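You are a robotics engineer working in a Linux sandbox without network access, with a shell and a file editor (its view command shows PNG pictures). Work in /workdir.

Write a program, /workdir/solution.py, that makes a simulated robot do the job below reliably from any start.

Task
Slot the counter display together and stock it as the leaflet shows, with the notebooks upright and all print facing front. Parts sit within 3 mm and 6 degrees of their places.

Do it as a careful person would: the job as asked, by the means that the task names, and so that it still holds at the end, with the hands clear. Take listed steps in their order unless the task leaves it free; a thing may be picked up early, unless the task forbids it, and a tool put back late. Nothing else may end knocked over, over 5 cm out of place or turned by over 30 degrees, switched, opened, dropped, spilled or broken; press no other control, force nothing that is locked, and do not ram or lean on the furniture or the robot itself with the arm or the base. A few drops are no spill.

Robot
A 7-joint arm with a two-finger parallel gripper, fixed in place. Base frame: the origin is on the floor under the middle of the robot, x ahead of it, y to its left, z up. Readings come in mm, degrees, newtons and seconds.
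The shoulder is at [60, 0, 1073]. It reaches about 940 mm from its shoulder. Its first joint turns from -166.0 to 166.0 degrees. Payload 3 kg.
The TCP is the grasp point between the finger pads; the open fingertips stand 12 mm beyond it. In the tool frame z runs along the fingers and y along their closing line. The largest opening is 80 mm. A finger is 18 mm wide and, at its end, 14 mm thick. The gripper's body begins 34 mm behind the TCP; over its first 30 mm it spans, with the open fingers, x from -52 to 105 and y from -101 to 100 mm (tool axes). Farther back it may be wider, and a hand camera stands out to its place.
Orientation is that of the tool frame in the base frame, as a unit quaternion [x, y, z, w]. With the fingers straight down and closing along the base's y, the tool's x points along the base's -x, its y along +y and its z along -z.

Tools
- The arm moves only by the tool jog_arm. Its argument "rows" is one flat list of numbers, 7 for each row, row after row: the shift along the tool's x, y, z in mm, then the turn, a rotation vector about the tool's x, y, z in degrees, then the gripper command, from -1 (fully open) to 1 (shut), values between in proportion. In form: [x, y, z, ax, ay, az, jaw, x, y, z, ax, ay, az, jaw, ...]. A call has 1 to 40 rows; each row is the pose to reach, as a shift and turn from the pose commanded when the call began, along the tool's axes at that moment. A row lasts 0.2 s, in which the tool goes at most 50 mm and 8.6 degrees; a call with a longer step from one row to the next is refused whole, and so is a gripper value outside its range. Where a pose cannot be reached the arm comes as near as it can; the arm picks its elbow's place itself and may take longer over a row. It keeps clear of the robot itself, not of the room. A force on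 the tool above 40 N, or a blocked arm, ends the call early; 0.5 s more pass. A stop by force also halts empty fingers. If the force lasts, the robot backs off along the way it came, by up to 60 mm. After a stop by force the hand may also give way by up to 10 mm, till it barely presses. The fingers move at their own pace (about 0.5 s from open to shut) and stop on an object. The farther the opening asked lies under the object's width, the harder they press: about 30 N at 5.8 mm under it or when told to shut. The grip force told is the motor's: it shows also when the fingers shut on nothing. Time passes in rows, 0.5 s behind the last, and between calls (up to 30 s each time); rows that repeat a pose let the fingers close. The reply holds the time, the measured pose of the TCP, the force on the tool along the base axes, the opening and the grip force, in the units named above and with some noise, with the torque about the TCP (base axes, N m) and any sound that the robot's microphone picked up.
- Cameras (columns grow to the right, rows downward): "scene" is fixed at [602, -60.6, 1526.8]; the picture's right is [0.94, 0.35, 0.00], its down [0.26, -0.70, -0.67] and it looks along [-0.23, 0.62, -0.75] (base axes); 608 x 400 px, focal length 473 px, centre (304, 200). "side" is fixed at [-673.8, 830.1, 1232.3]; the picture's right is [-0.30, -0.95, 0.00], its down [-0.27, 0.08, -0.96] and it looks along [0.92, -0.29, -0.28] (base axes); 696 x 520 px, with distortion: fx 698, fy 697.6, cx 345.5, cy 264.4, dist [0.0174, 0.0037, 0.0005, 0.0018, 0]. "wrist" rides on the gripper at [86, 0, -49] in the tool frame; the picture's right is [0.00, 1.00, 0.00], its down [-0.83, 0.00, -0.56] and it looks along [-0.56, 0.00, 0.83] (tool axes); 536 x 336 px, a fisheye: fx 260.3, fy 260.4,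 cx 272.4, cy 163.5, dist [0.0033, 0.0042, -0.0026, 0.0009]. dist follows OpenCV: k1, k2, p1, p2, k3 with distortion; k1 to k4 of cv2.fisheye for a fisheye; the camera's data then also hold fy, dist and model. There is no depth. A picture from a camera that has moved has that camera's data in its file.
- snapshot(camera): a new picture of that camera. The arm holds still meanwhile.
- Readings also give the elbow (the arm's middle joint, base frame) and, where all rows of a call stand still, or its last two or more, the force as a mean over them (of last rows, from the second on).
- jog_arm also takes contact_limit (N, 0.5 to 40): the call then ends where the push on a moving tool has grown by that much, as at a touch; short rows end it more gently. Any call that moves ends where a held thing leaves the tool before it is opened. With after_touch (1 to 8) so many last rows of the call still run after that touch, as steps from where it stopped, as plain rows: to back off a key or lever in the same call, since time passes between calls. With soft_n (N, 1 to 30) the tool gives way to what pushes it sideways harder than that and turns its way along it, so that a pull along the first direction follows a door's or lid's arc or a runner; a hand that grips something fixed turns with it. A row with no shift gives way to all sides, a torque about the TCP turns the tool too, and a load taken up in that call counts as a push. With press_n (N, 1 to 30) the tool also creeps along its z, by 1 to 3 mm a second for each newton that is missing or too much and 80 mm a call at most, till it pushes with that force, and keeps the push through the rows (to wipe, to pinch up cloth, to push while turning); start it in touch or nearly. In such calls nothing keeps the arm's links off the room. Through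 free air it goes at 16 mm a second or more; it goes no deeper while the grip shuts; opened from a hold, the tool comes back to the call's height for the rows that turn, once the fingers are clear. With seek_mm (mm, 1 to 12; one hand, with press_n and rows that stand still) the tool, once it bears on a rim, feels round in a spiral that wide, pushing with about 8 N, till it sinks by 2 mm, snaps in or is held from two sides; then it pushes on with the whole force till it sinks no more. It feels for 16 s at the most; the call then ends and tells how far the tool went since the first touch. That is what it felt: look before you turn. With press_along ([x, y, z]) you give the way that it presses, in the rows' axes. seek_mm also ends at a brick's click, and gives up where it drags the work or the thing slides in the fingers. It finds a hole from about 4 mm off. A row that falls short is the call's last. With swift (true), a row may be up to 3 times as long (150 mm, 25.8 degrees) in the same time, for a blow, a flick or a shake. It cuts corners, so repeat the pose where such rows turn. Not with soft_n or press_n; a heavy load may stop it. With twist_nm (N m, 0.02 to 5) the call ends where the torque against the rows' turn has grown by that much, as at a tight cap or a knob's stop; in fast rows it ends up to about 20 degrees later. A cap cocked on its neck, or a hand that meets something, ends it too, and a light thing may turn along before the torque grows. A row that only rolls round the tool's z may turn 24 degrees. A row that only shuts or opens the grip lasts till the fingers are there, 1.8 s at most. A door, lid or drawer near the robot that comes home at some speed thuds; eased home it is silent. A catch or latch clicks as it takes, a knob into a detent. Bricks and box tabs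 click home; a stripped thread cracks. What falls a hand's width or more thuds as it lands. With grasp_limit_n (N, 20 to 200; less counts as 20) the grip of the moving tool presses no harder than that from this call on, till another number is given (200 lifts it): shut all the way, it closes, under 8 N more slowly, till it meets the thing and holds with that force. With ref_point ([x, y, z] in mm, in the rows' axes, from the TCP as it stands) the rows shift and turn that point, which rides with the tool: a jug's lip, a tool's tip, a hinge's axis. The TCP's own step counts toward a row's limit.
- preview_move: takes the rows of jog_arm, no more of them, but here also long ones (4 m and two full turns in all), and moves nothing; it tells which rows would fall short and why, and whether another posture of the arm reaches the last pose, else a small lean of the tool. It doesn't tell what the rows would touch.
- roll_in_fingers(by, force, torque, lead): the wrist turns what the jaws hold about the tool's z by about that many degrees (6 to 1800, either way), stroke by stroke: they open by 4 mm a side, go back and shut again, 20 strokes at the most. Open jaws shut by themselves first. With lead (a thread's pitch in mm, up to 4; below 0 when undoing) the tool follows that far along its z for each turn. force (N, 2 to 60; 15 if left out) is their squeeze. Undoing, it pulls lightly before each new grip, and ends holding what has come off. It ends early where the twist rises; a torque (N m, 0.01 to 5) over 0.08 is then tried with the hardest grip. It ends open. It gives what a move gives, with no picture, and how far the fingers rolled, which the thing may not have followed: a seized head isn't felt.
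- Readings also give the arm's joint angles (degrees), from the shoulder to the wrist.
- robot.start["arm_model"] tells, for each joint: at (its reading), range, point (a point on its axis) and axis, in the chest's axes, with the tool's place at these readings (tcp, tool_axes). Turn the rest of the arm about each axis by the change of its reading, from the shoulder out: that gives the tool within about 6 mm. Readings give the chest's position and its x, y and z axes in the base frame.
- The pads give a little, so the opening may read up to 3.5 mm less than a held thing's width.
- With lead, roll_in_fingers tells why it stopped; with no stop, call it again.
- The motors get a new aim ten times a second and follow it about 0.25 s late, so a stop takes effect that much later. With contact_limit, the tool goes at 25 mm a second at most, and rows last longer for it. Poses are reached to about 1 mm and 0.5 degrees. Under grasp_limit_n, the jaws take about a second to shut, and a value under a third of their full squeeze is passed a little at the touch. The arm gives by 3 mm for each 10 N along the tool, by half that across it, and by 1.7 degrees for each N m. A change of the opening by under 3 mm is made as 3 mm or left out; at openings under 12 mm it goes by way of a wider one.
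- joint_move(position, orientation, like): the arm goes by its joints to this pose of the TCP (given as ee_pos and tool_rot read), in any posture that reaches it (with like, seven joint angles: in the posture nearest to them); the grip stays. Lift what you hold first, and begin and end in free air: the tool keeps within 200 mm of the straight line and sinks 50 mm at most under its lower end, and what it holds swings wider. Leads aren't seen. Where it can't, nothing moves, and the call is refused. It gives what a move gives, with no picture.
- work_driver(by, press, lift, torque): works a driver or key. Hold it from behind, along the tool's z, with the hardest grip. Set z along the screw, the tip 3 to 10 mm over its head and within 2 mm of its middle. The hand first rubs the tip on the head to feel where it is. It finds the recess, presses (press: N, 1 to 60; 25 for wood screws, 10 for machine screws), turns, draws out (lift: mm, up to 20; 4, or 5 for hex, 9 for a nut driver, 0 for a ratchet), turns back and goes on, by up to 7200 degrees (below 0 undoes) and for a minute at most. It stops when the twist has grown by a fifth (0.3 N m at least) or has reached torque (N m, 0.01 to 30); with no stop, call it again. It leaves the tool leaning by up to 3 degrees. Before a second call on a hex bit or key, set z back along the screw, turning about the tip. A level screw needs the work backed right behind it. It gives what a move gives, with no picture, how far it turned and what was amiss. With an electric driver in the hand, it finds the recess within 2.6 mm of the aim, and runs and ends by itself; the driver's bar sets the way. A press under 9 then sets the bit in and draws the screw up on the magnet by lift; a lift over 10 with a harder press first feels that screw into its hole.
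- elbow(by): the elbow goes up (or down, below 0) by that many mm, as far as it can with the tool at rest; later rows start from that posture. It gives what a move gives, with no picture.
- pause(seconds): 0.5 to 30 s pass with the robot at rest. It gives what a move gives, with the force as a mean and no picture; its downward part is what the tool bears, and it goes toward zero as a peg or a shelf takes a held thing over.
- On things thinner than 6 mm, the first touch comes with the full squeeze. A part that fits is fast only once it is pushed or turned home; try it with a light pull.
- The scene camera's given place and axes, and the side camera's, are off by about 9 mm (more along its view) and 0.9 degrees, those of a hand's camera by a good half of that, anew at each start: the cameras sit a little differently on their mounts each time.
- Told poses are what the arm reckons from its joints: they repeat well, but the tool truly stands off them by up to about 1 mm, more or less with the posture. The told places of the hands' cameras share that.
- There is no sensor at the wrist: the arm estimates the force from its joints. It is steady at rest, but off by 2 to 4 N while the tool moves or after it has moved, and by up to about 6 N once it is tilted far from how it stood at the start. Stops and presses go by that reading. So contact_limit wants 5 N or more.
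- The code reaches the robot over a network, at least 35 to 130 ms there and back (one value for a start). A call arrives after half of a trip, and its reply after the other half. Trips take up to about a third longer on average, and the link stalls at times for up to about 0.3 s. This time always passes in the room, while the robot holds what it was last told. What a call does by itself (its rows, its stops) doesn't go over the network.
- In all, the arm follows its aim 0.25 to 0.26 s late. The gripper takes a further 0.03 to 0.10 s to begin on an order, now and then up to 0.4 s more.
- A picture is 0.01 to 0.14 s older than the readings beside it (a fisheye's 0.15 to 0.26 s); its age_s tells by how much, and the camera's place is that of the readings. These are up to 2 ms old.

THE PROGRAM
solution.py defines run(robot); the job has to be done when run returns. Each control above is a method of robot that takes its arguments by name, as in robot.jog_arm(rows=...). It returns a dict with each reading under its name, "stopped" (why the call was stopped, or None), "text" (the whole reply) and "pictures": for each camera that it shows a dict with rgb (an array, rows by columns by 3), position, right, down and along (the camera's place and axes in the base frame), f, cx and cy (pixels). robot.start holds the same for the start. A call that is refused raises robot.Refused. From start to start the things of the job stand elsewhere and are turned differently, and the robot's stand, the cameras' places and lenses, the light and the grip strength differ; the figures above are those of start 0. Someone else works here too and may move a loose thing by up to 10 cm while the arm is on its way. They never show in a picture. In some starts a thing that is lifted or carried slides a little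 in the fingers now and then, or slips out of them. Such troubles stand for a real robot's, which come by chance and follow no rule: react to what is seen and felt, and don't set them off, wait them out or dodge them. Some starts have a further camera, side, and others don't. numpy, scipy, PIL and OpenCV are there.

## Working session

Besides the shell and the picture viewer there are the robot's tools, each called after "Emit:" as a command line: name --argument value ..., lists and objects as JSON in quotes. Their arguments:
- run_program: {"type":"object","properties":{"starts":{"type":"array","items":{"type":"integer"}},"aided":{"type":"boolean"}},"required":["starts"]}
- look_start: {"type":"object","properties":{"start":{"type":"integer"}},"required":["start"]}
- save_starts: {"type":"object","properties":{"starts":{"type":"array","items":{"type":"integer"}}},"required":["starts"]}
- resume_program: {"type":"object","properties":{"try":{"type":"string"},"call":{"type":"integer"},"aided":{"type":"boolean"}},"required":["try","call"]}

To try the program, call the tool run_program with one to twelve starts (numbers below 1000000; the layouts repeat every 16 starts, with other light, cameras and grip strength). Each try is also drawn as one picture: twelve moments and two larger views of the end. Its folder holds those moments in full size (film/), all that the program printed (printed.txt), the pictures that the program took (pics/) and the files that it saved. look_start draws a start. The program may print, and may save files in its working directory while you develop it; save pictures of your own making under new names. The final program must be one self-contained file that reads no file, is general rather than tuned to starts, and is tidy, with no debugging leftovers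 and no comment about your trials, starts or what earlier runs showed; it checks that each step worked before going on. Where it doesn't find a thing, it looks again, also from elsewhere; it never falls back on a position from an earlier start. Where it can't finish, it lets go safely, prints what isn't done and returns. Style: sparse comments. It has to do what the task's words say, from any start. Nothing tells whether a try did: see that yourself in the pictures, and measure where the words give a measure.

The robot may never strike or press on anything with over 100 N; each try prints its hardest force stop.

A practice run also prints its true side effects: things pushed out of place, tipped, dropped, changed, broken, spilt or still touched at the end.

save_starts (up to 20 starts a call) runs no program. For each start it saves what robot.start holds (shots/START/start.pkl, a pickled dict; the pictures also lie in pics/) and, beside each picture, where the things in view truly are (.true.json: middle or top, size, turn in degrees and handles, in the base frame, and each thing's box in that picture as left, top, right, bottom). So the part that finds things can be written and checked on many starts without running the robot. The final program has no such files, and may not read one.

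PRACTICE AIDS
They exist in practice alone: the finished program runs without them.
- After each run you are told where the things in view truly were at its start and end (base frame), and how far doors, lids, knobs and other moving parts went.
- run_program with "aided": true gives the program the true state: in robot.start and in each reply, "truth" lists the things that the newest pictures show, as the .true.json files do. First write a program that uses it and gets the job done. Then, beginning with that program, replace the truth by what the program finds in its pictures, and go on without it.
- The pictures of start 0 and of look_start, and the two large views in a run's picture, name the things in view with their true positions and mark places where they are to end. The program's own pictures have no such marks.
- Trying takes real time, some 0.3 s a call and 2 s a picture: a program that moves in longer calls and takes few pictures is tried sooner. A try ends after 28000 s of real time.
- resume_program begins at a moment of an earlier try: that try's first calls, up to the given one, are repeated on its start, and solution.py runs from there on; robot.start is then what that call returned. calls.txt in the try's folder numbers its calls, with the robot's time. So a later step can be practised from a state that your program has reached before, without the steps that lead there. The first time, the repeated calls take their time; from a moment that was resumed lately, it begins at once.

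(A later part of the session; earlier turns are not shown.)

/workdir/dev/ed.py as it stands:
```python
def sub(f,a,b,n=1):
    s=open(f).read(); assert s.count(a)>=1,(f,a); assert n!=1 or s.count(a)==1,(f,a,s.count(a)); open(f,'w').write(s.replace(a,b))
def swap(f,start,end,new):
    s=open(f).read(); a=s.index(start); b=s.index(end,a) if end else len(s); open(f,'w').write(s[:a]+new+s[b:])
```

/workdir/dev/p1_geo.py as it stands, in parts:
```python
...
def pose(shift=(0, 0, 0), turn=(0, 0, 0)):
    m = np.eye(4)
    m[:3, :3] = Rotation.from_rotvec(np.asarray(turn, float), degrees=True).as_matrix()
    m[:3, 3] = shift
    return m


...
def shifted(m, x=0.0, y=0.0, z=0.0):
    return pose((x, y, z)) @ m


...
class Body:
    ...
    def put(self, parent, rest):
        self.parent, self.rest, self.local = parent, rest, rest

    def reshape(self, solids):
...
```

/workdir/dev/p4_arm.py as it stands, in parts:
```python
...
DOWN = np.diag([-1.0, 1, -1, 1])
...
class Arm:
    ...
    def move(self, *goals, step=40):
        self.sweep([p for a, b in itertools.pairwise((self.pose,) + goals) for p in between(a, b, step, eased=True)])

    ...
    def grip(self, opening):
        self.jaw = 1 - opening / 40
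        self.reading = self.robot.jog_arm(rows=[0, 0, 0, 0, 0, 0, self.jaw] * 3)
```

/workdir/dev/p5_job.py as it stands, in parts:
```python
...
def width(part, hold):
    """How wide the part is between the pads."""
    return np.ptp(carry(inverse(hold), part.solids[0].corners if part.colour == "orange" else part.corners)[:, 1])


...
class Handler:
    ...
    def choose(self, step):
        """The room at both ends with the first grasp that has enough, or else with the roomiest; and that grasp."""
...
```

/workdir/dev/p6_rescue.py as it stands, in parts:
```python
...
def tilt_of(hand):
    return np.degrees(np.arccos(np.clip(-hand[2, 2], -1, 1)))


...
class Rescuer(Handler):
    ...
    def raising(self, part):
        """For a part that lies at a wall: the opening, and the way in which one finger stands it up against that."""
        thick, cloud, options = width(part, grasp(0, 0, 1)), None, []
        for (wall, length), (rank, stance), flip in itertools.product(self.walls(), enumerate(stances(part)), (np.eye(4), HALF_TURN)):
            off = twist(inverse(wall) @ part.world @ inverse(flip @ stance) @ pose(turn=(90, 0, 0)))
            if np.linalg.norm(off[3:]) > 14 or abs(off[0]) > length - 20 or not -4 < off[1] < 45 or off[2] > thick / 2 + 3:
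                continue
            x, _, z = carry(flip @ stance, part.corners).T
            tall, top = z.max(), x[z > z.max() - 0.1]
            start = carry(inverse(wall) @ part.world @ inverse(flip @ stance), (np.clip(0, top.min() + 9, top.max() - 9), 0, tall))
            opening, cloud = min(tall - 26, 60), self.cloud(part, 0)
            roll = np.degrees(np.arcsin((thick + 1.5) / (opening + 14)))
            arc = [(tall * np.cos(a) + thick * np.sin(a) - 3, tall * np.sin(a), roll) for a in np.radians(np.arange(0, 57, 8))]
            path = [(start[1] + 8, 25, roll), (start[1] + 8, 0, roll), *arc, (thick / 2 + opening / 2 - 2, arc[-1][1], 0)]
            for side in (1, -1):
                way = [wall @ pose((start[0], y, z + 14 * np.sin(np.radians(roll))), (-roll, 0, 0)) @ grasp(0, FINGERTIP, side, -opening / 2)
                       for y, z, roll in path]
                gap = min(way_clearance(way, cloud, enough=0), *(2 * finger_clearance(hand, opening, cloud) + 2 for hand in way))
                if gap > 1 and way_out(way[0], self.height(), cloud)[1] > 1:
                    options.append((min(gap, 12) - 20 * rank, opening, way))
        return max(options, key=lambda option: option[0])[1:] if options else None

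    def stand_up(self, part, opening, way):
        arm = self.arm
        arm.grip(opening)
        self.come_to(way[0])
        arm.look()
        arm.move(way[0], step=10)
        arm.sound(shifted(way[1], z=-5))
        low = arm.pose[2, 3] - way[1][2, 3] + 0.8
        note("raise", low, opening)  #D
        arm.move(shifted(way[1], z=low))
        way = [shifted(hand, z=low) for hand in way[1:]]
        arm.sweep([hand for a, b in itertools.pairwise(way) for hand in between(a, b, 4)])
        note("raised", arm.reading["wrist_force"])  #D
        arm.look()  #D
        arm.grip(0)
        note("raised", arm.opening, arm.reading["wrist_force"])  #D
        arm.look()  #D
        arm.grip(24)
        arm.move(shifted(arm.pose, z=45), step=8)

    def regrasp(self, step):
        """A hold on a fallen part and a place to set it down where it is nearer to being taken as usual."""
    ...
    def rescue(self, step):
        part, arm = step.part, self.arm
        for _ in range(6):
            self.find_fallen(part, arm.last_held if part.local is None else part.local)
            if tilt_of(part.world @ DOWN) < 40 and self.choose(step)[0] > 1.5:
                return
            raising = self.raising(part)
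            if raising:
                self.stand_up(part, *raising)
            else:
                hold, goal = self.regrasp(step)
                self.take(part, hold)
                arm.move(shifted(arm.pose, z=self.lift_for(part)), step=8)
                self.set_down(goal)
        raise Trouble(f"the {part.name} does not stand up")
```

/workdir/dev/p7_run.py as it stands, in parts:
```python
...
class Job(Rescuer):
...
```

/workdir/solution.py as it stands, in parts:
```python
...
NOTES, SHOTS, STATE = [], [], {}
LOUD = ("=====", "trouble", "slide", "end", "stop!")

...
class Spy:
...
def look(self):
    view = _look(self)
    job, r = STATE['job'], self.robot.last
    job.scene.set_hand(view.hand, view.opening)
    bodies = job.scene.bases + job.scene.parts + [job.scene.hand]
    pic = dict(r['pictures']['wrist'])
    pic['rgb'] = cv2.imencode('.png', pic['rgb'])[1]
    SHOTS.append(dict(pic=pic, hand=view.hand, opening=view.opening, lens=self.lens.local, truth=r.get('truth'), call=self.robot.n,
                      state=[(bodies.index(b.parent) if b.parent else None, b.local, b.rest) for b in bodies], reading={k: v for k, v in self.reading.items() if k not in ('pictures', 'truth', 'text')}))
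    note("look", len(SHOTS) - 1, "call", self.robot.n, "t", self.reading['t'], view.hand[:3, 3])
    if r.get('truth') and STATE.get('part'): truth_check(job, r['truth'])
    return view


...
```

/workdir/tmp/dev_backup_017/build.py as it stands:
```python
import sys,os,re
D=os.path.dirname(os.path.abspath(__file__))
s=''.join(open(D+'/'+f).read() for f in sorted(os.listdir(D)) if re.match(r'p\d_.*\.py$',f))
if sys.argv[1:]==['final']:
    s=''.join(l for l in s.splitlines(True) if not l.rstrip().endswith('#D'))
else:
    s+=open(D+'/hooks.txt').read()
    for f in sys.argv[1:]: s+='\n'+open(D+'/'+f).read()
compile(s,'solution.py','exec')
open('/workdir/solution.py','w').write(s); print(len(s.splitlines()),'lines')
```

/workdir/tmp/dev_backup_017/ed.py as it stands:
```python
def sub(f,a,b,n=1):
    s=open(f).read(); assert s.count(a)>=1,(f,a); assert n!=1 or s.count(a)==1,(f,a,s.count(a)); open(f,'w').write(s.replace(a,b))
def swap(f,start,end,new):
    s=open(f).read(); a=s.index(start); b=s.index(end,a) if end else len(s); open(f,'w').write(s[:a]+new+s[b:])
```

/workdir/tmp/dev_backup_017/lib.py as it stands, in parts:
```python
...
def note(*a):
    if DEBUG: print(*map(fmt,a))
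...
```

View /workdir/tmp/a.png

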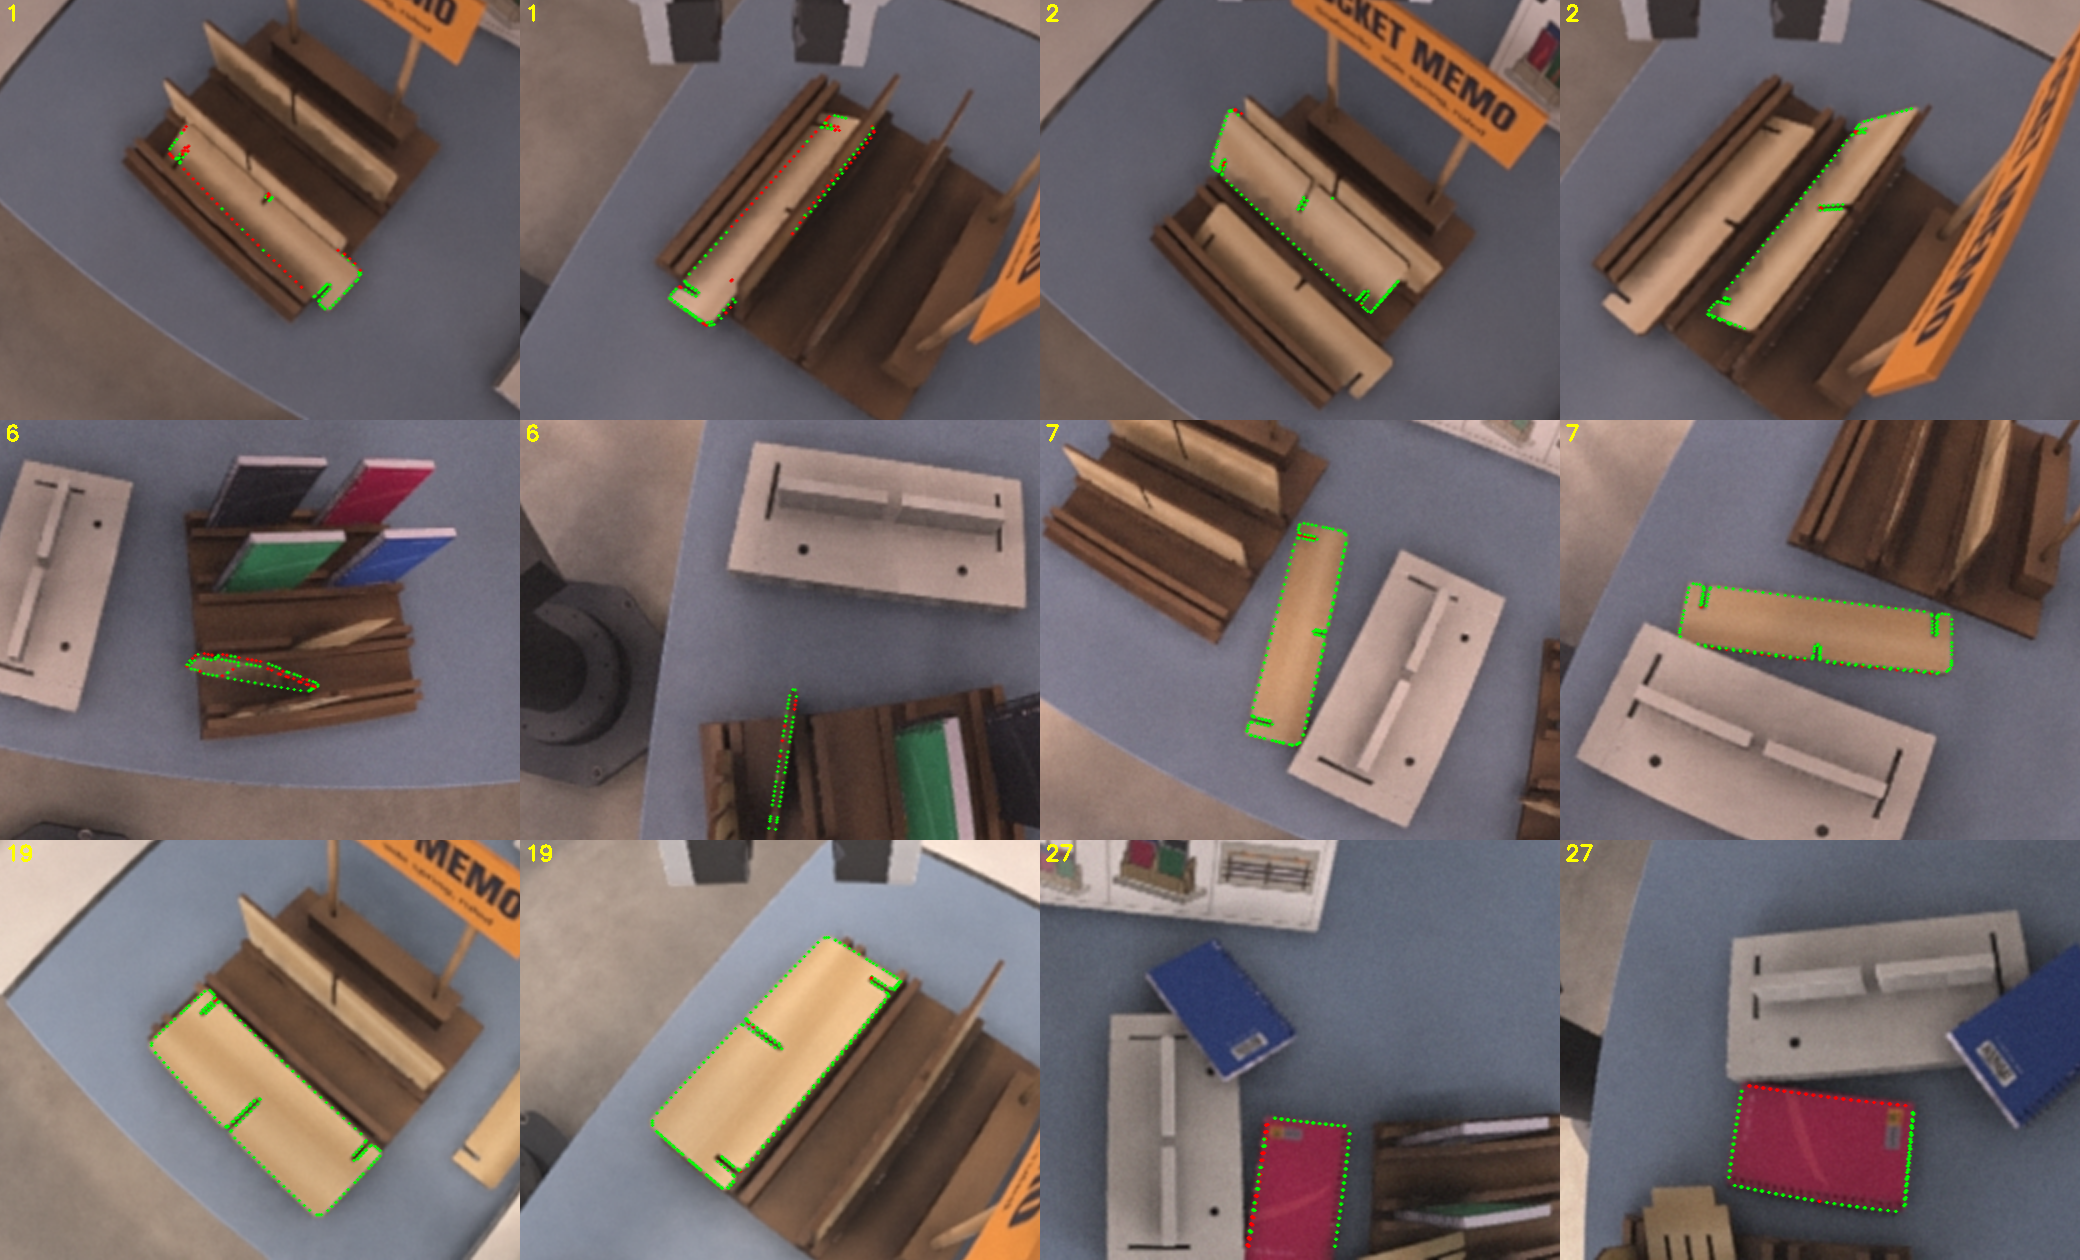

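```bash
cd /workdir/runs; for d in 011* 012* 013* 014* 015*; do if grep -q "slipped" $d/notes.txt 2>/dev/null; then echo "== $d"; grep -B4 -m1 "slipped" $d/notes.txt | cut -c1-150; fi; done 2>&1 | head -90
```

```text
== 014_start24
look 8 call 22 t 45.50 [316.24 288.59 884.46]
track book holder [-0.29 -0.10 -0.26] 0.91 1243 [0.82 0.89 0.45 0.98 0.97 0.92 0.84 0.00]
part [0.31 -0.03 -0.05 -0.17 0.08 -0.00]
taken [1.03 0.05 -0.41 0.27 -0.29 -0.18] 40.00 [31.60 3.90 16.10 158.60 -4.10 17.60 -83.30]
trouble the side board has slipped out of the fingers
== 014_start41
TRUTH 38 red notebook off [-2.10 -1.30 -0.50] tilt 0
track book holder [-0.69 -0.70 0.08] 0.93 1700 [0.85 0.61 0.98 0.98 0.97 0.92]
part [0.13 -0.65 -0.01 -0.34 0.03 0.05]
taken [-0.25 -0.13 0.19 -0.02 0.08 0.07] 27.80 [19.00 20.10 3.80 129.60 -2.20 30.90 -80.20]
trouble the divider has slipped out of the fingers
== 015_start27
part [-0.42 -0.05 0.01 -0.03 0.01 0.01]
taken [-0.16 0.24 -0.04 0.19 0.24 -0.05] 42.10 [15.00 58.90 7.30 58.90 -6.90 62.60 -95.10]
travel 282.95 2 2
heard 239 [heard: thud]
trouble the red notebook has slipped out of the fingers
== 015_start38
trouble the black notebook has slid in the fingers
===== black notebook 653.00
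travel 303.40 2 2
heard 281 [heard: thud]
trouble the black notebook has slipped out of the fingers
== 015_start41
look 23 call 95 t 216.30 [118.60 590.91 841.96]
track board holder [-0.71 0.11 0.01] 0.77 1154 [0.71 0.71 0.93 0.81]
part [-0.06 -0.11 0.05 -0.01 -0.04 0.08]
taken [-0.16 0.19 -0.66 0.07 -0.11 -0.03] 27.10 [68.70 31.80 15.30 116.50 -14.90 33.50 -30.10]
trouble the medium cross board has slipped out of the fingers
```

```bash
cd /workdir/runs; for d in 011* 012* 013* 014* 015*; do grep -H -E "slipped|slid in|^slide|thud" $d/notes.txt 2>/dev/null | cut -c1-130; done | head -60; ls 015_start41; tail -30 015_start41/calls.txt | cut -c1-200 | head -14
```

```text
011_start1005/notes.txt:heard 28 [heard: thud]
011_start19/notes.txt:slide [[0.84 [0.00 0.00 0.00]] [0.87 [3.10 0.66 -2.33]] [0.79 [3.19 0.70 -2.32]]] 4.10
011_start19/notes.txt:slide [[0.69 [0.00 0.00 -0.00]] [0.72 [-1.87 -1.16 -1.46]] [0.70 [-1.84 0.60 2.89]]] 4.10
011_start19/notes.txt:slide [[0.78 [-0.00 -0.00 -0.00]] [0.80 [-0.39 1.25 3.80]] [0.71 [-0.19 1.36 3.93]]] 4.10
011_start19/notes.txt:slide [[0.59 [-0.00 -0.00 -0.00]] [0.83 [4.57 0.68 -3.73]] [0.76 [4.90 0.42 -4.84]]] 4.10
011_start19/notes.txt:slide [[0.51 [-0.00 0.00 -0.00]] [0.88 [-3.45 0.72 4.04]] [0.80 [-3.45 0.73 4.06]]] 4.10
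011_start19/notes.txt:slide [[0.55 [0.00 -0.00 0.00]] [0.67 [-1.01 0.99 0.85]] [0.59 [-1.02 1.02 0.82]]] 4.10
011_start19/notes.txt:slide [[0.47 [-0.00 0.00 -0.00]] [0.81 [0.75 1.43 -0.83]] [0.73 [0.77 1.45 -0.80]]] 4.10
011_start19/notes.txt:slide [[0.92 [0.00 0.00 0.00]] [0.93 [-2.29 2.81 -0.07]] [0.85 [-2.31 2.88 -0.03]]] 4.10
011_start19/notes.txt:slide [[0.28 [-0.00 -0.00 -0.00]] [0.88 [2.92 1.68 -0.69]] [0.79 [2.95 1.71 -0.63]]] 4.10
011_start19/notes.txt:slide [[0.74 [0.00 0.00 0.00]] [0.80 [3.01 1.75 -1.01]] [0.70 [3.08 2.69 -5.20]]] 4.10
011_start19/notes.txt:slide [[0.46 [0.00 0.00 0.00]] [0.53 [-2.28 0.96 -0.07]] [0.43 [-2.30 0.58 0.40]]] 8.30
011_start19/notes.txt:slide [[0.46 [0.00 -0.00 0.00]] [0.57 [-2.18 1.01 -0.29]] [0.48 [-2.20 1.03 -0.29]]] 8.30
011_start20/notes.txt:slide [[0.67 [-0.00 -0.00 -0.00]] [0.69 [1.44 0.73 -1.51]] [0.59 [1.45 -0.00 -2.31]]] 4.00
011_start20/notes.txt:slide [[0.68 [0.00 0.00 0.00]] [0.70 [2.01 2.08 -1.56]] [0.64 [1.33 3.05 -0.47]]] 4.00
011_start20/notes.txt:slide [[0.70 [-0.00 -0.00 -0.00]] [0.81 [2.66 1.65 -1.30]] [0.73 [2.09 1.51 -1.65]]] 4.00
011_start20/notes.txt:slide [[0.61 [0.00 0.00 -0.00]] [0.62 [-0.97 -0.73 0.93]] [0.53 [-1.00 -0.74 0.91]]] 4.00
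011_start20/notes.txt:slide [[0.60 [0.00 -0.00 0.00]] [0.66 [1.93 0.53 -1.14]] [0.58 [1.93 0.53 -1.14]]] 8.20
011_start22/notes.txt:slide [[0.82 [-0.00 -0.00 0.00]] [0.96 [0.19 0.84 -0.32]] [0.88 [0.29 0.88 -0.35]]] 3.90
011_start22/notes.txt:slide [[0.56 [0.00 0.00 -0.00]] [0.60 [-2.77 -1.51 1.03]] [0.52 [-2.86 -1.61 1.04]]] 3.90
011_start23/notes.txt:slide [[0.87 [0.00 0.00 0.00]] [0.89 [0.05 0.92 -0.36]] [0.81 [0.11 0.94 -0.37]]] 3.90
011_start23/notes.txt:slide [[0.82 [0.00 0.00 -0.00]] [0.86 [0.48 1.23 -0.30]] [0.79 [0.53 1.26 -0.31]]] 3.90
011_start24/notes.txt:slide [[0.72 [0.00 -0.00 0.00]] [0.84 [-0.57 -0.23 0.34]] [0.76 [-0.57 -0.23 0.33]]] 3.90
011_start24/notes.txt:slide [[0.71 [0.00 -0.00 0.00]] [0.83 [-0.84 -0.44 0.58]] [0.74 [-0.83 -0.44 0.61]]] 3.20
011_start27/notes.txt:slide [[0.80 [0.00 0.00 0.00]] [0.81 [-0.40 0.52 0.81]] [0.73 [-0.26 0.59 0.77]]] 4.10
011_start28/notes.txt:slide [[0.58 [-0.00 0.00 0.00]] [0.52 [4.75 -0.23 -4.14]] [0.62 [4.22 -11.27 -14.02]]] 3.50
011_start28/notes.txt:slide [[0.63 [-0.00 0.00 -0.00]] [0.82 [5.19 -0.89 -7.07]] [0.78 [2.51 -1.60 -13.55]]] 3.50
011_start28/notes.txt:slide [[0.71 [0.00 0.00 -0.00]] [0.75 [1.72 0.00 -4.34]] [0.73 [-0.06 -0.97 -7.31]]] 3.50
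011_start30/notes.txt:slide [[0.18 [0.00 0.00 -0.00]] [0.11 [-1.83 -3.26 -0.93]] [0.53 [-0.85 -16.35 -1.46]]] 2.90
011_start30/notes.txt:slide [[0.62 [0.00 0.00 0.00]] [0.73 [-3.18 -2.16 1.46]] [0.64 [-1.74 -6.30 3.80]]] 2.90
011_start30/notes.txt:slide [[0.75 [0.00 0.00 0.00]] [0.80 [4.31 2.76 -0.30]] [0.69 [4.06 2.88 -0.66]]] 2.90
011_start41/notes.txt:slide [[0.89 [0.00 0.00 -0.00]] [0.95 [-0.25 0.45 0.28]] [0.87 [-0.50 0.35 0.35]]] 4.00
011_start41/notes.txt:heard 57 [heard: thud]
012_start19/notes.txt:slide [[0.46 [-0.00 -0.00 -0.00]] [0.93 [3.41 0.00 -2.38]] [0.81 [3.94 -0.06 -4.42]]] 4.10
012_start19/notes.txt:slide [[0.76 [-0.00 -0.00 -0.00]] [0.89 [-1.97 0.06 2.32]] [0.81 [-1.99 0.05 2.31]]] 4.10
012_start19/notes.txt:slide [[0.77 [-0.00 -0.00 0.00]] [0.80 [-1.23 -3.83 3.13]] [0.79 [-0.94 1.54 3.84]]] 4.10
012_start20/notes.txt:slide [[0.63 [0.00 -0.00 -0.00]] [0.66 [2.77 0.96 -0.47]] [0.58 [2.98 1.03 -0.47]]] 4.00
012_start22/notes.txt:slide [[0.81 [-0.00 0.00 0.00]] [0.84 [-3.66 -0.85 0.62]] [0.79 [-1.22 0.64 6.20]]] 3.90
012_start22/notes.txt:slide [[0.76 [-0.00 0.00 0.00]] [0.77 [-1.86 0.70 2.82]] [0.81 [2.08 1.14 9.56]]] 3.90
014_start1005/notes.txt:slide 20.58 8.20
014_start1005/notes.txt:trouble the black notebook has slid in the fingers
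014_start1005/notes.txt:slide 20.93 8.20
014_start1005/notes.txt:trouble the black notebook has slid in the fingers
014_start1005/notes.txt:slide 21.60 8.20
014_start1005/notes.txt:trouble the black notebook has slid in the fingers
014_start1005/notes.txt:slide 20.16 8.20
014_start1005/notes.txt:trouble the black notebook has slid in the fingers
014_start16/notes.txt:slide 31.08 3.10
014_start16/notes.txt:trouble the side board has slid in the fingers
014_start24/notes.txt:trouble the side board has slipped out of the fingers
014_start28/notes.txt:slide 20.47 7.30
014_start41/notes.txt:trouble the divider has slipped out of the fingers
015_start1005/notes.txt:slide 11.04 3.90
015_start1005/notes.txt:trouble the side board has slid in the fingers
015_start27/notes.txt:heard 239 [heard: thud]
015_start27/notes.txt:trouble the red notebook has slipped out of the fingers
015_start28/notes.txt:slide 17.62 7.50
015_start38/notes.txt:slide 23.85 7.10
015_start38/notes.txt:trouble the black notebook has slid in the fingers
015_start38/notes.txt:heard 281 [heard: thud]
calls.txt
film
film.png
notes.txt
pics
printed.txt
shots.pkl
solution.py
79 177.5 s jog_arm
80 177.6 s snapshot
81 178.8 s jog_arm
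82 184.8 s jog_arm
83 190.2 s jog_arm
84 191.8 s jog_arm
85 197.8 s jog_arm
86 199.2 s jog_arm
87 201.2 s jog_arm
88 203.3 s jog_arm
89 203.4 s snapshot
90 205.5 s jog_arm
91 208.6 s jog_arm
92 212.4 s jog_arm
```

```bash
cd /workdir/dev; cat > x4.txt <<'EOF'
# practice drops during the real job
X_CHANCE = 0.4
X_SKIP = ("header",)
_transfer, _close_on, _getattr = Job.transfer, Job.close_on, Spy.__getattr__


def x_transfer(self, step):
    rng = STATE.setdefault('rng', np.random.default_rng(int(abs(self.scene.plinth.local[0, 3]) * 100)))
    seen = STATE.setdefault('seen', set())
    STATE['arm_drop'] = step.part not in seen and step.part.name not in X_SKIP and rng.random() < X_CHANCE and int(rng.integers(3, 26))
    seen.add(step.part)
    try:
        _transfer(self, step)
    finally:
        STATE['drop'] = STATE['arm_drop'] = None


def x_close_on(self, part, hold):
    _close_on(self, part, hold)
    STATE['drop'] = STATE.pop('arm_drop', None)


def x_getattr(self, name):
    f = _getattr(self, name)
    if name != 'jog_arm': return f

    def call(**k):
        rows, left = np.reshape(k['rows'], (-1, 7)), STATE.get('drop')
        if not left or 'contact_limit' in k: return f(**k)
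        if left >= len(rows):
            STATE['drop'] = max(left - len(rows), 1)
            return f(**k)
        rows = np.vstack([rows[:left + 2], rows[[min(left + 1, len(rows) - 1)] * 2]])
        rows[left:, 6] = 0.65
        STATE['drop'] = None
        f(rows=rows.ravel().tolist())
        r = f(rows=[0, 0, 0, 0, 0, 0, 1.0] * 3)
        note("X drop", STATE['part'], r['ee_pos'], "shot", len(SHOTS))
        return dict(r, stopped="a held thing left the tool")
    return call


Job.transfer, Job.close_on, Spy.__getattr__ = x_transfer, x_close_on, x_getattr
EOF
python - <<'EOF'
from ed import *
sub('p6_rescue.py',"""                    options.append((min(gap, 12) - 20 * rank, opening, way))
        return max(options, key=lambda option: option[0])[1:] if options else None

    def stand_up(self, part, opening, way):""","""                    options.append((min(gap, 12) - 20 * rank, opening, way, wall @ pose((off[0], thick / 2, 0)) @ flip @ stance))
        return max(options, key=lambda option: option[0])[1:] if options else None

    def stand_up(self, part, opening, way, goal):""")
sub('p6_rescue.py',"""        arm.grip(24)
        arm.move(shifted(arm.pose, z=45), step=8)
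""","""        arm.grip(24)
        part.put(None, goal)
        arm.move(shifted(arm.pose, z=45), step=8)
""")
sub('p6_rescue.py','''"""For a part that lies at a wall: the opening, and the way in which one finger stands it up against that."""''','''"""For a part that lies at a wall: the opening and the way in which one finger stands it up there, and its new pose."""''')
sub('hooks.txt','LOUD = ("=====", "trouble", "slide", "end", "stop!")','LOUD = ("=====", "trouble", "slide", "end", "stop!", "plan")')
sub('p6_rescue.py',"""            if tilt_of(part.world @ DOWN) < 40 and self.choose(step)[0] > 1.5:
                return
            raising = self.raising(part)
            if raising:
""","""            if tilt_of(part.world @ DOWN) < 40 and self.choose(step)[0] > 1.5:
                note("plan", "direct", part.local[2, :3])  #D
                return
            raising = self.raising(part)
            if raising:
                note("plan", "raise")  #D
""")
sub('p6_rescue.py',"""                hold, goal = self.regrasp(step)
""","""                hold, goal = self.regrasp(step)
                note("plan", "regrasp", round(width(part, hold)), part.local[2, :3], goal[2, :3])  #D
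""")
sub('hooks.txt',"    SHOTS.append(dict(pic=pic,","    SHOTS.append(dict(mount=self.mount, table=job.scene.table, done=[bodies.index(b) for b in job.done], dragged={bodies.index(b): m for b, m in job.dragged.items()}, jaw=self.jaw, pic=pic,")
EOF
python build.py x4.txt; cat summ.py
```

```text
2082 lines
# summ.py RUNPREFIX : per part, the probes that it took
import sys,re,glob
for d in sorted(glob.glob('/workdir/runs/%s*'%sys.argv[1])):
    o=d.split('_start')[1].ljust(5)
    for l in open(d+'/notes.txt'):
        b=[[float(x) for x in s.split()] for s in re.findall(r'\[([-0-9. ]*)\]',l)]
        w=l.split()[0]
        if w=='=====': o+=' |'+l.split()[1][:3]
        if w=='toe': o+=' t%.0f'%b[1][2]
        if w=='stepped': o+=' s%.0f'%b[0][2]
        if w=='insert': o+=' %.0f'%b[1][2]
        if w=='slide': o+=' SLID'+l.split()[1]
        if w=='trouble': o+=' !'+l[8:50].strip()+'!'
        if w=='drag' and 'holder' in l or w=='drag' and 'plinth' in l: o+=' D'
        if w=='end': o+='  T'+l.split()[5]
    print(o)
```

Emit:
run_program --starts '[1,3,5,6,9,10,14,15]' --aided true

```text
start 1: the program ran to its end; ended at 825 s after 353 calls; force stops 0; side effects: none; picture: runs/018_start1/film.png
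truly, at the start (base frame, mm): display plinth middle [445.0, 381.0, 766.0], turned 32.0 degrees; side board middle [495.0, 183.0, 807.0], turned -54.0 degrees; side board middle [563.0, 89.0, 807.0], turned -54.0 degrees; low cross board middle [119.0, 580.0, 772.0], turned -56.0 degrees; medium cross board middle [165.0, 611.0, 785.0], turned -56.0 degrees; tall cross board middle [215.0, 645.0, 798.0], turned -56.0 degrees; divider middle [573.0, 168.0, 800.0], turned -54.0 degrees; display notebook middle [708.0, 195.0, 811.0], turned -54.0 degrees; display notebook middle [589.0, 250.0, 811.0], turned -54.0 degrees; display notebook middle [655.0, 157.0, 811.0], turned -54.0 degrees; display notebook middle [642.0, 288.0, 811.0], turned -54.0 degrees; header sign middle [265.0, 679.0, 870.0], turned -56.0 degrees; board holder middle [194.0, 631.0, 760.0], turned -56.0 degrees
truly, at the end (base frame, mm): display plinth middle [444.0, 380.0, 766.0], turned 32.0 degrees; side board middle [375.0, 321.0, 807.0], turned 123.0 degrees; side board middle [527.0, 417.0, 807.0], turned 123.0 degrees; low cross board middle [460.0, 355.0, 786.0], turned -148.0 degrees; medium cross board middle [451.0, 369.0, 799.0], turned 32.0 degrees; tall cross board middle [442.0, 383.0, 812.0], turned 32.0 degrees; divider middle [451.0, 369.0, 834.0], turned 122.0 degrees; display notebook middle [418.0, 338.0, 825.0], turned 33.0 degrees; display notebook middle [493.0, 386.0, 825.0], turned 33.0 degrees; display notebook middle [407.0, 352.0, 855.0], turned 33.0 degrees; display notebook middle [484.0, 401.0, 855.0], turned 33.0 degrees; header sign middle [428.0, 406.0, 870.0], turned 33.0 degrees; book holder middle [602.0, 189.0, 752.0], turned -54.0 degrees; leaflet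 middle [625.0, 674.0, 873.0], turned -46.0 degrees
low cross board trouble the low cross board has slipped out of the fingers
low cross board plan direct [0.00 -0.06 1.00]
green notebook trouble the green notebook has slipped out of the fingers
green notebook plan direct [0.00 0.00 1.00]
header end 353 calls 76 pictures 825.30 s; real 1041.15 cpu 60.55

start 3: the program ran to its end; ended at 934 s after 387 calls; force stops 0; side effects: none; picture: runs/018_start3/film.png
truly, at the start (base frame, mm): display plinth middle [556.0, 527.0, 766.0], turned 120.0 degrees; side board middle [618.0, 272.0, 807.0], turned -42.0 degrees; side board middle [704.0, 194.0, 807.0], turned -42.0 degrees; low cross board middle [289.0, 637.0, 772.0], turned -16.0 degrees; medium cross board middle [304.0, 690.0, 785.0], turned -16.0 degrees; tall cross board middle [320.0, 747.0, 798.0], turned -16.0 degrees; divider middle [698.0, 273.0, 800.0], turned -42.0 degrees; display notebook middle [825.0, 327.0, 811.0], turned -42.0 degrees; display notebook middle [697.0, 356.0, 811.0], turned -42.0 degrees; display notebook middle [781.0, 279.0, 811.0], turned -42.0 degrees; display notebook middle [740.0, 404.0, 811.0], turned -42.0 degrees; header sign middle [337.0, 807.0, 870.0], turned -16.0 degrees
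truly, at the end (base frame, mm): display plinth middle [540.0, 508.0, 766.0], turned 121.0 degrees; side board middle [598.0, 437.0, 807.0], turned -149.0 degrees; side board middle [506.0, 592.0, 807.0], turned -149.0 degrees; low cross board middle [567.0, 523.0, 786.0], turned 121.0 degrees; medium cross board middle [552.0, 514.0, 799.0], turned 121.0 degrees; tall cross board middle [537.0, 505.0, 812.0], turned 121.0 degrees; divider middle [552.0, 514.0, 834.0], turned -149.0 degrees; display notebook middle [582.0, 477.0, 825.0], turned 121.0 degrees; display notebook middle [537.0, 557.0, 825.0], turned 121.0 degrees; display notebook middle [569.0, 469.0, 855.0], turned 121.0 degrees; display notebook middle [521.0, 547.0, 855.0], turned 121.0 degrees; header sign middle [519.0, 495.0, 870.0], turned 121.0 degrees; book holder middle [722.0, 299.0, 752.0], turned -43.0 degrees
low cross board trouble not seated
header trouble moved? book holder
header end 387 calls 77 pictures 934.00 s; real 1150.70 cpu 90.78

start 5: the program ran to its end; ended at 354 s after 157 calls; force stops 0; side effects: none; picture: runs/018_start5/film.png
truly, at the start (base frame, mm): display plinth middle [433.0, 454.0, 766.0], turned -129.0 degrees; side board middle [475.0, 165.0, 807.0], turned -45.0 degrees; side board middle [557.0, 84.0, 807.0], turned -45.0 degrees; low cross board middle [155.0, 600.0, 772.0], turned -9.0 degrees; medium cross board middle [164.0, 655.0, 785.0], turned -9.0 degrees; tall cross board middle [173.0, 714.0, 798.0], turned -9.0 degrees; divider middle [555.0, 163.0, 800.0], turned -45.0 degrees; display notebook middle [683.0, 212.0, 811.0], turned -45.0 degrees; display notebook middle [557.0, 246.0, 811.0], turned -45.0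 degrees; display notebook middle [637.0, 166.0, 811.0], turned -45.0 degrees; display notebook middle [602.0, 292.0, 811.0], turned -45.0 degrees; header sign middle [183.0, 775.0, 870.0], turned -9.0 degrees; board holder middle [169.0, 689.0, 760.0], turned -9.0 degrees
truly, at the end (base frame, mm): display plinth middle [433.0, 454.0, 766.0], turned -129.0 degrees; side board middle [480.0, 531.0, 807.0], turned -39.0 degrees; side board middle [366.0, 392.0, 807.0], turned -39.0 degrees; low cross board middle [409.0, 473.0, 786.0], turned -129.0 degrees; medium cross board middle [423.0, 461.0, 799.0], turned -129.0 degrees; tall cross board middle [280.0, 701.0, 766.0], turned 3.0 degrees; divider middle [554.0, 163.0, 800.0], turned -45.0 degrees; display notebook middle [683.0, 212.0, 811.0], turned -45.0 degrees; display notebook middle [556.0, 246.0, 811.0], turned -45.0 degrees; display notebook middle [637.0, 166.0, 811.0], turned -45.0 degrees; display notebook middle [602.0, 292.0, 811.0], turned -45.0 degrees; header sign middle [183.0, 775.0, 870.0], turned -9.0 degrees; board holder middle [170.0, 689.0, 760.0], turned -9.0 degrees; leaflet middle [598.0, 735.0, 873.0], turned -47.0 degrees
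tall cross board trouble the tall cross board has slipped out of the fingers
Stopped: the tall cross board has fallen where the fingers cannot take it
Not done: tall cross board, divider, green notebook, red notebook, blue notebook, black notebook, header
tall cross board end 157 calls 35 pictures 353.60 s; real 443.59 cpu 31.82

start 6: the program ran to its end; ended at 2094 s after 960 calls; force stops 0; side effects: none; picture: runs/018_start6/film.png
truly, at the start (base frame, mm): display plinth middle [435.0, 553.0, 766.0], turned -97.0 degrees; side board middle [528.0, 344.0, 807.0], turned -40.0 degrees; side board middle [617.0, 270.0, 807.0], turned -40.0 degrees; low cross board middle [184.0, 687.0, 772.0], turned -29.0 degrees; medium cross board middle [211.0, 735.0, 785.0], turned -29.0 degrees; tall cross board middle [240.0, 788.0, 798.0], turned -29.0 degrees; divider middle [607.0, 349.0, 800.0], turned -40.0 degrees; display notebook middle [731.0, 409.0, 811.0], turned -40.0 degrees; display notebook middle [602.0, 432.0, 811.0], turned -40.0 degrees; display notebook middle [690.0, 359.0, 811.0], turned -40.0 degrees; display notebook middle [644.0, 482.0, 811.0], turned -40.0 degrees; header sign middle [269.0, 842.0, 870.0], turned -29.0 degrees
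truly, at the end (base frame, mm): display plinth middle [485.0, 523.0, 766.0], turned -104.0 degrees; side board middle [369.0, 539.0, 742.0], turned 75.0 degrees; side board middle [621.0, 268.0, 807.0], turned -39.0 degrees; low cross board middle [184.0, 687.0, 772.0], turned -29.0 degrees; medium cross board middle [211.0, 735.0, 785.0], turned -29.0 degrees; tall cross board middle [240.0, 788.0, 798.0], turned -29.0 degrees; divider middle [610.0, 347.0, 800.0], turned -39.0 degrees; display notebook middle [733.0, 408.0, 811.0], turned -39.0 degrees; display notebook middle [604.0, 430.0, 811.0], turned -39.0 degrees; display notebook middle [692.0, 358.0, 811.0], turned -39.0 degrees; display notebook middle [645.0, 480.0, 811.0], turned -39.0 degrees; header sign middle [269.0, 842.0, 870.0], turned -29.0 degrees; leaflet middle [568.0, 847.0, 873.0], turned -54.0 degrees; book holder middle [632.0, 374.0, 752.0], turned -39.0 degrees; board holder middle [228.0, 766.0, 760.0], turned -29.0 degrees
side board trouble the side board has slipped out of the fingers
side board plan regrasp 68 [0.00 -1.00 -0.00] [-0.00 -1.00 -0.00]
side board plan raise
side board plan raise
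side board plan raise
side board plan raise
side board plan raise
side board trouble the side board does not stand up
side board plan raise
side board plan raise
side board plan raise
side board plan raise
side board plan raise
side board plan raise
side board trouble the side board does not stand up
side board plan raise
side board plan raise
side board plan raise
side board plan raise
side board plan raise
side board plan raise
side board trouble the side board does not stand up
side board plan raise
side board plan raise
side board plan raise
side board plan raise
side board plan raise
side board plan raise
side board trouble the side board does not stand up
side board plan raise
side board plan raise
side board plan raise
side board plan raise
side board plan raise
side board plan raise
side board trouble the side board does not stand up
Stopped: the side board does not stand up
Not done: side board, side board, low cross board, medium cross board, tall cross board, divider, green notebook, red notebook, blue notebook, black notebook, header
side board end 960 calls 254 pictures 2094.30 s; real 1504.84 cpu 223.61

start 9: the program ran to its end; ended at 545 s after 243 calls; force stops 0; side effects: none; picture: runs/018_start9/film.png
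truly, at the start (base frame, mm): display plinth middle [332.0, 398.0, 766.0], turned -148.0 degrees; side board middle [483.0, 264.0, 807.0], turned -75.0 degrees; side board middle [512.0, 152.0, 807.0], turned -75.0 degrees; low cross board middle [55.0, 584.0, 772.0], turned -55.0 degrees; medium cross board middle [100.0, 615.0, 785.0], turned -55.0 degrees; tall cross board middle [149.0, 649.0, 798.0], turned -55.0 degrees; divider middle [551.0, 222.0, 800.0], turned -75.0 degrees; display notebook middle [686.0, 198.0, 811.0], turned -75.0 degrees; display notebook middle [594.0, 292.0, 811.0], turned -75.0 degrees; display notebook middle [623.0, 182.0, 811.0], turned -75.0 degrees; display notebook middle [657.0, 309.0, 811.0], turned -75.0 degrees; header sign middle [200.0, 684.0, 870.0], turned -55.0 degrees; board holder middle [129.0, 635.0, 760.0], turned -55.0 degrees
truly, at the end (base frame, mm): display plinth middle [351.0, 362.0, 766.0], turned -128.0 degrees; side board middle [397.0, 441.0, 807.0], turned -38.0 degrees; side board middle [285.0, 300.0, 807.0], turned -38.0 degrees; low cross board middle [328.0, 381.0, 786.0], turned -128.0 degrees; medium cross board middle [341.0, 371.0, 799.0], turned -128.0 degrees; tall cross board middle [158.0, 471.0, 766.0], turned -54.0 degrees; divider middle [548.0, 222.0, 800.0], turned -75.0 degrees; display notebook middle [683.0, 198.0, 811.0], turned -75.0 degrees; display notebook middle [591.0, 292.0, 811.0], turned -75.0 degrees; display notebook middle [621.0, 182.0, 811.0], turned -75.0 degrees; display notebook middle [654.0, 309.0, 811.0], turned -75.0 degrees; header sign middle [193.0, 618.0, 870.0], turned -56.0 degrees; board holder middle [122.0, 570.0, 760.0], turned -56.0 degrees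; leaflet middle [516.0, 724.0, 873.0], turned -35.0 degrees
side board trouble the side board has slipped out of the fingers
side board plan direct [0.00 -0.00 1.00]
side board slide 17.48 4.00
side board trouble the side board has slid in the fingers
tall cross board trouble the tall cross board has slipped out of the fingers
Stopped: the tall cross board has fallen where the fingers cannot take it
Not done: tall cross board, divider, green notebook, red notebook, blue notebook, black notebook, header
tall cross board end 243 calls 49 pictures 544.50 s; real 736.21 cpu 71.01

start 10: the program ran to its end; ended at 2125 s after 1040 calls; force stops 0; side effects: none; picture: runs/018_start10/film.png
truly, at the start (base frame, mm): display plinth middle [381.0, 419.0, 766.0], turned -154.0 degrees; side board middle [494.0, 174.0, 807.0], turned -32.0 degrees; side board middle [592.0, 112.0, 807.0], turned -32.0 degrees; low cross board middle [148.0, 597.0, 772.0], turned -52.0 degrees; medium cross board middle [191.0, 632.0, 785.0], turned -52.0 degrees; tall cross board middle [238.0, 669.0, 798.0], turned -52.0 degrees; divider middle [572.0, 189.0, 800.0], turned -32.0 degrees; display notebook middle [687.0, 265.0, 811.0], turned -32.0 degrees; display notebook middle [556.0, 270.0, 811.0], turned -32.0 degrees; display notebook middle [652.0, 210.0, 811.0], turned -32.0 degrees; display notebook middle [591.0, 325.0, 811.0], turned -32.0 degrees; header sign middle [286.0, 707.0, 870.0], turned -52.0 degrees; board holder middle [219.0, 653.0, 760.0], turned -52.0 degrees; book holder middle [591.0, 219.0, 752.0], turned -32.0 degrees
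truly, at the end (base frame, mm): display plinth middle [364.0, 482.0, 766.0], turned -169.0 degrees; side board middle [450.0, 513.0, 807.0], turned -80.0 degrees; side board middle [357.0, 362.0, 742.0], turned 16.0 degrees; low cross board middle [148.0, 597.0, 772.0], turned -52.0 degrees; medium cross board middle [191.0, 632.0, 785.0], turned -52.0 degrees; tall cross board middle [238.0, 669.0, 798.0], turned -52.0 degrees; divider middle [572.0, 189.0, 800.0], turned -32.0 degrees; display notebook middle [687.0, 264.0, 811.0], turned -32.0 degrees; display notebook middle [556.0, 270.0, 811.0], turned -33.0 degrees; display notebook middle [653.0, 209.0, 811.0], turned -32.0 degrees; display notebook middle [591.0, 325.0, 811.0], turned -32.0 degrees; header sign middle [286.0, 707.0, 870.0], turned -52.0 degrees; leaflet middle [677.0, 568.0, 873.0], turned -43.0 degrees; board holder middle [219.0, 653.0, 760.0], turned -52.0 degrees; book holder middle [591.0, 218.0, 752.0], turned -32.0 degrees
side board trouble the side board has slipped out of the fingers
side board plan regrasp 4 [-1.00 0.00 -0.08] [0.00 0.00 1.00]
side board plan regrasp 68 [0.00 1.00 -0.00] [-0.00 1.00 0.00]
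side board plan raise
side board plan raise
side board plan raise
side board plan raise
side board trouble the side board does not stand up
side board plan raise
side board plan raise
side board plan raise
side board plan raise
side board plan raise
side board plan raise
side board trouble the side board does not stand up
side board plan raise
side board plan raise
side board plan raise
side board plan raise
side board plan raise
side board plan raise
side board trouble the side board does not stand up
side board plan raise
side board plan raise
side board plan raise
side board plan raise
side board plan raise
side board plan raise
side board trouble the side board does not stand up
side board plan raise
side board plan raise
side board plan raise
side board plan raise
side board plan raise
side board plan raise
side board trouble the side board does not stand up
Stopped: the side board does not stand up
Not done: side board, low cross board, medium cross board, tall cross board, divider, green notebook, red notebook, blue notebook, black notebook, header
side board end 1040 calls 256 pictures 2125.40 s; real 1573.14 cpu 225.41

start 14: the program ran to its end; ended at 204 s after 96 calls; force stops 0; side effects: none; picture: runs/018_start14/film.png
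truly, at the start (base frame, mm): display plinth middle [322.0, 447.0, 766.0], turned -139.0 degrees; side board middle [404.0, 233.0, 807.0], turned -34.0 degrees; side board middle [500.0, 168.0, 807.0], turned -34.0 degrees; low cross board middle [124.0, 641.0, 772.0], turned -50.0 degrees; medium cross board middle [166.0, 676.0, 785.0], turned -50.0 degrees; tall cross board middle [212.0, 715.0, 798.0], turned -50.0 degrees; divider middle [482.0, 246.0, 800.0], turned -34.0 degrees; display notebook middle [600.0, 318.0, 811.0], turned -34.0 degrees; display notebook middle [469.0, 328.0, 811.0], turned -34.0 degrees; display notebook middle [563.0, 264.0, 811.0], turned -34.0 degrees; display notebook middle [505.0, 382.0, 811.0], turned -34.0 degrees; header sign middle [259.0, 755.0, 870.0], turned -50.0 degrees
truly, at the end (base frame, mm): display plinth middle [322.0, 447.0, 766.0], turned -139.0 degrees; side board middle [381.0, 516.0, 807.0], turned -49.0 degrees; side board middle [245.0, 397.0, 807.0], turned -49.0 degrees; low cross board middle [191.0, 611.0, 762.0], turned -50.0 degrees; medium cross board middle [167.0, 678.0, 785.0], turned -50.0 degrees; tall cross board middle [212.0, 715.0, 798.0], turned -50.0 degrees; divider middle [482.0, 246.0, 800.0], turned -34.0 degrees; display notebook middle [600.0, 318.0, 811.0], turned -34.0 degrees; display notebook middle [469.0, 328.0, 811.0], turned -34.0 degrees; display notebook middle [563.0, 264.0, 811.0], turned -34.0 degrees; display notebook middle [505.0, 382.0, 811.0], turned -34.0 degrees; header sign middle [259.0, 755.0, 870.0], turned -50.0 degrees; board holder middle [192.0, 699.0, 760.0], turned -50.0 degrees
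low cross board trouble the low cross board has slipped out of the fingers
Stopped: the low cross board has fallen where the fingers cannot take it
Not done: low cross board, medium cross board, tall cross board, divider, green notebook, red notebook, blue notebook, black notebook, header
low cross board end 96 calls 23 pictures 203.60 s; real 260.36 cpu 22.68

start 15: the program ran to its end; ended at 203 s after 94 calls; force stops 0; side effects: none; picture: runs/018_start15/film.png
truly, at the start (base frame, mm): display plinth middle [347.0, 524.0, 766.0], turned -139.0 degrees; side board middle [395.0, 344.0, 807.0], turned -57.0 degrees; side board middle [459.0, 247.0, 807.0], turned -57.0 degrees; low cross board middle [73.0, 724.0, 772.0], turned -42.0 degrees; medium cross board middle [110.0, 765.0, 785.0], turned -42.0 degrees; tall cross board middle [150.0, 810.0, 798.0], turned -42.0 degrees; divider middle [473.0, 326.0, 800.0], turned -57.0 degrees; display notebook middle [609.0, 347.0, 811.0], turned -57.0 degrees; display notebook middle [492.0, 406.0, 811.0], turned -57.0 degrees; display notebook middle [554.0, 311.0, 811.0], turned -57.0 degrees; display notebook middle [546.0, 442.0, 811.0], turned -57.0 degrees; header sign middle [191.0, 855.0, 870.0], turned -42.0 degrees; book holder middle [502.0, 345.0, 752.0], turned -57.0 degrees
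truly, at the end (base frame, mm): display plinth middle [347.0, 524.0, 766.0], turned -139.0 degrees; side board middle [406.0, 593.0, 807.0], turned -49.0 degrees; side board middle [271.0, 474.0, 807.0], turned -49.0 degrees; low cross board middle [73.0, 725.0, 772.0], turned -42.0 degrees; medium cross board middle [110.0, 765.0, 785.0], turned -42.0 degrees; tall cross board middle [150.0, 810.0, 798.0], turned -42.0 degrees; divider middle [473.0, 326.0, 800.0], turned -57.0 degrees; display notebook middle [609.0, 347.0, 811.0], turned -57.0 degrees; display notebook middle [492.0, 406.0, 811.0], turned -57.0 degrees; display notebook middle [555.0, 311.0, 811.0], turned -57.0 degrees; display notebook middle [546.0, 442.0, 811.0], turned -57.0 degrees; header sign middle [191.0, 855.0, 870.0], turned -42.0 degrees; board holder middle [134.0, 791.0, 760.0], turned -42.0 degrees
low cross board trouble the low cross board has slipped out of the fingers
Stopped: the low cross board has fallen where the fingers cannot take it
Not done: low cross board, medium cross board, tall cross board, divider, green notebook, red notebook, blue notebook, black notebook, header
low cross board end 94 calls 23 pictures 203.40 s; real 260.24 cpu 23.69
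```

```bash
cd /workdir/runs; grep -n -A26 -m1 "plan regrasp" 018_start6/notes.txt | grep -v "^[0-9]*-fit\|track" | cut -c1-170; grep -A16 -m1 "plan raise" 018_start6/notes.txt | cut -c1-170
```

```text
65:plan regrasp 68 [0.00 -1.00 -0.00] [-0.00 -1.00 -0.00]
66-travel 335.00 2 2
67-look 19 call 73 t 158.20 [518.20 619.03 1074.16]
70-way 2 8.82
71-look 20 call 75 t 162.70 [530.63 636.48 768.85]
72-close 0.80
73-close 0.91 0.85
74-taken [-0.18 0.43 -0.35 -0.32 -0.17 0.01] 30.10 [57.40 70.90 -3.00 53.40 -14.20 51.80 -99.90]
75-travel 97.05 2 2
76-look 21 call 83 t 179.80 [337.57 536.32 837.57]
78-way 2 22.00
79-stop stopped in row 31: the force on the tool changed by as much as was asked; the commanded pose now lies on the row's line, as far along as the tool got [335.50 537.
80-stop stopped in row 4: the force on the tool changed by as much as was asked; the commanded pose now lies on the row's line, as far along as the tool got [335.60 537.7
81-down [0.54 -0.14 -0.19 0.19 -0.12 0.01]
82-look 22 call 92 t 198.50 [218.69 568.94 1045.92]
83-look 23 call 95 t 203.30 [269.89 472.53 1045.26]
84-look 24 call 98 t 208.00 [373.61 500.59 1044.55]
85-look 25 call 101 t 213.00 [328.74 594.04 1044.12]
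plan raise
travel 335.00 2 2
look 26 call 106 t 227.30 [265.73 564.28 1075.15]
TRUTH 26 header off [-1.00 2.40 -0.00] tilt 1
track board holder [0.36 -1.33 0.04] 0.78 1131 [0.82 0.75 0.73 0.82 0.69]
way 2 36.26
look 27 call 108 t 231.60 [264.17 566.38 780.92]
TRUTH 27 board holder off [-1.20 3.20 0.00] tilt 0; low cross board off [-1.70 2.20 0.00] tilt 0; medium cross board off [-1.00 2.30 0.00] tilt 0; tall cross board off [-
stop stopped in row 19: the force on the tool changed by as much as was asked; the commanded pose now lies on the row's line, as far along as the tool got [263.80 566.30 
stop stopped in row 4: the force on the tool changed by as much as was asked; the commanded pose now lies on the row's line, as far along as the tool got [263.70 566.40 7
raise 0.68 60
raised [-1.10 -0.20 0.10]
look 28 call 115 t 251.00 [368.84 553.33 850.23]
TRUTH 28 side board off [1.40 0.00 -9.30] tilt 90
raised 0.00 [-1.10 -0.10 0.50]
look 29 call 117 t 252.70 [368.84 553.33 850.23]
look 30 call 122 t 263.50 [287.52 569.26 1045.68]
```

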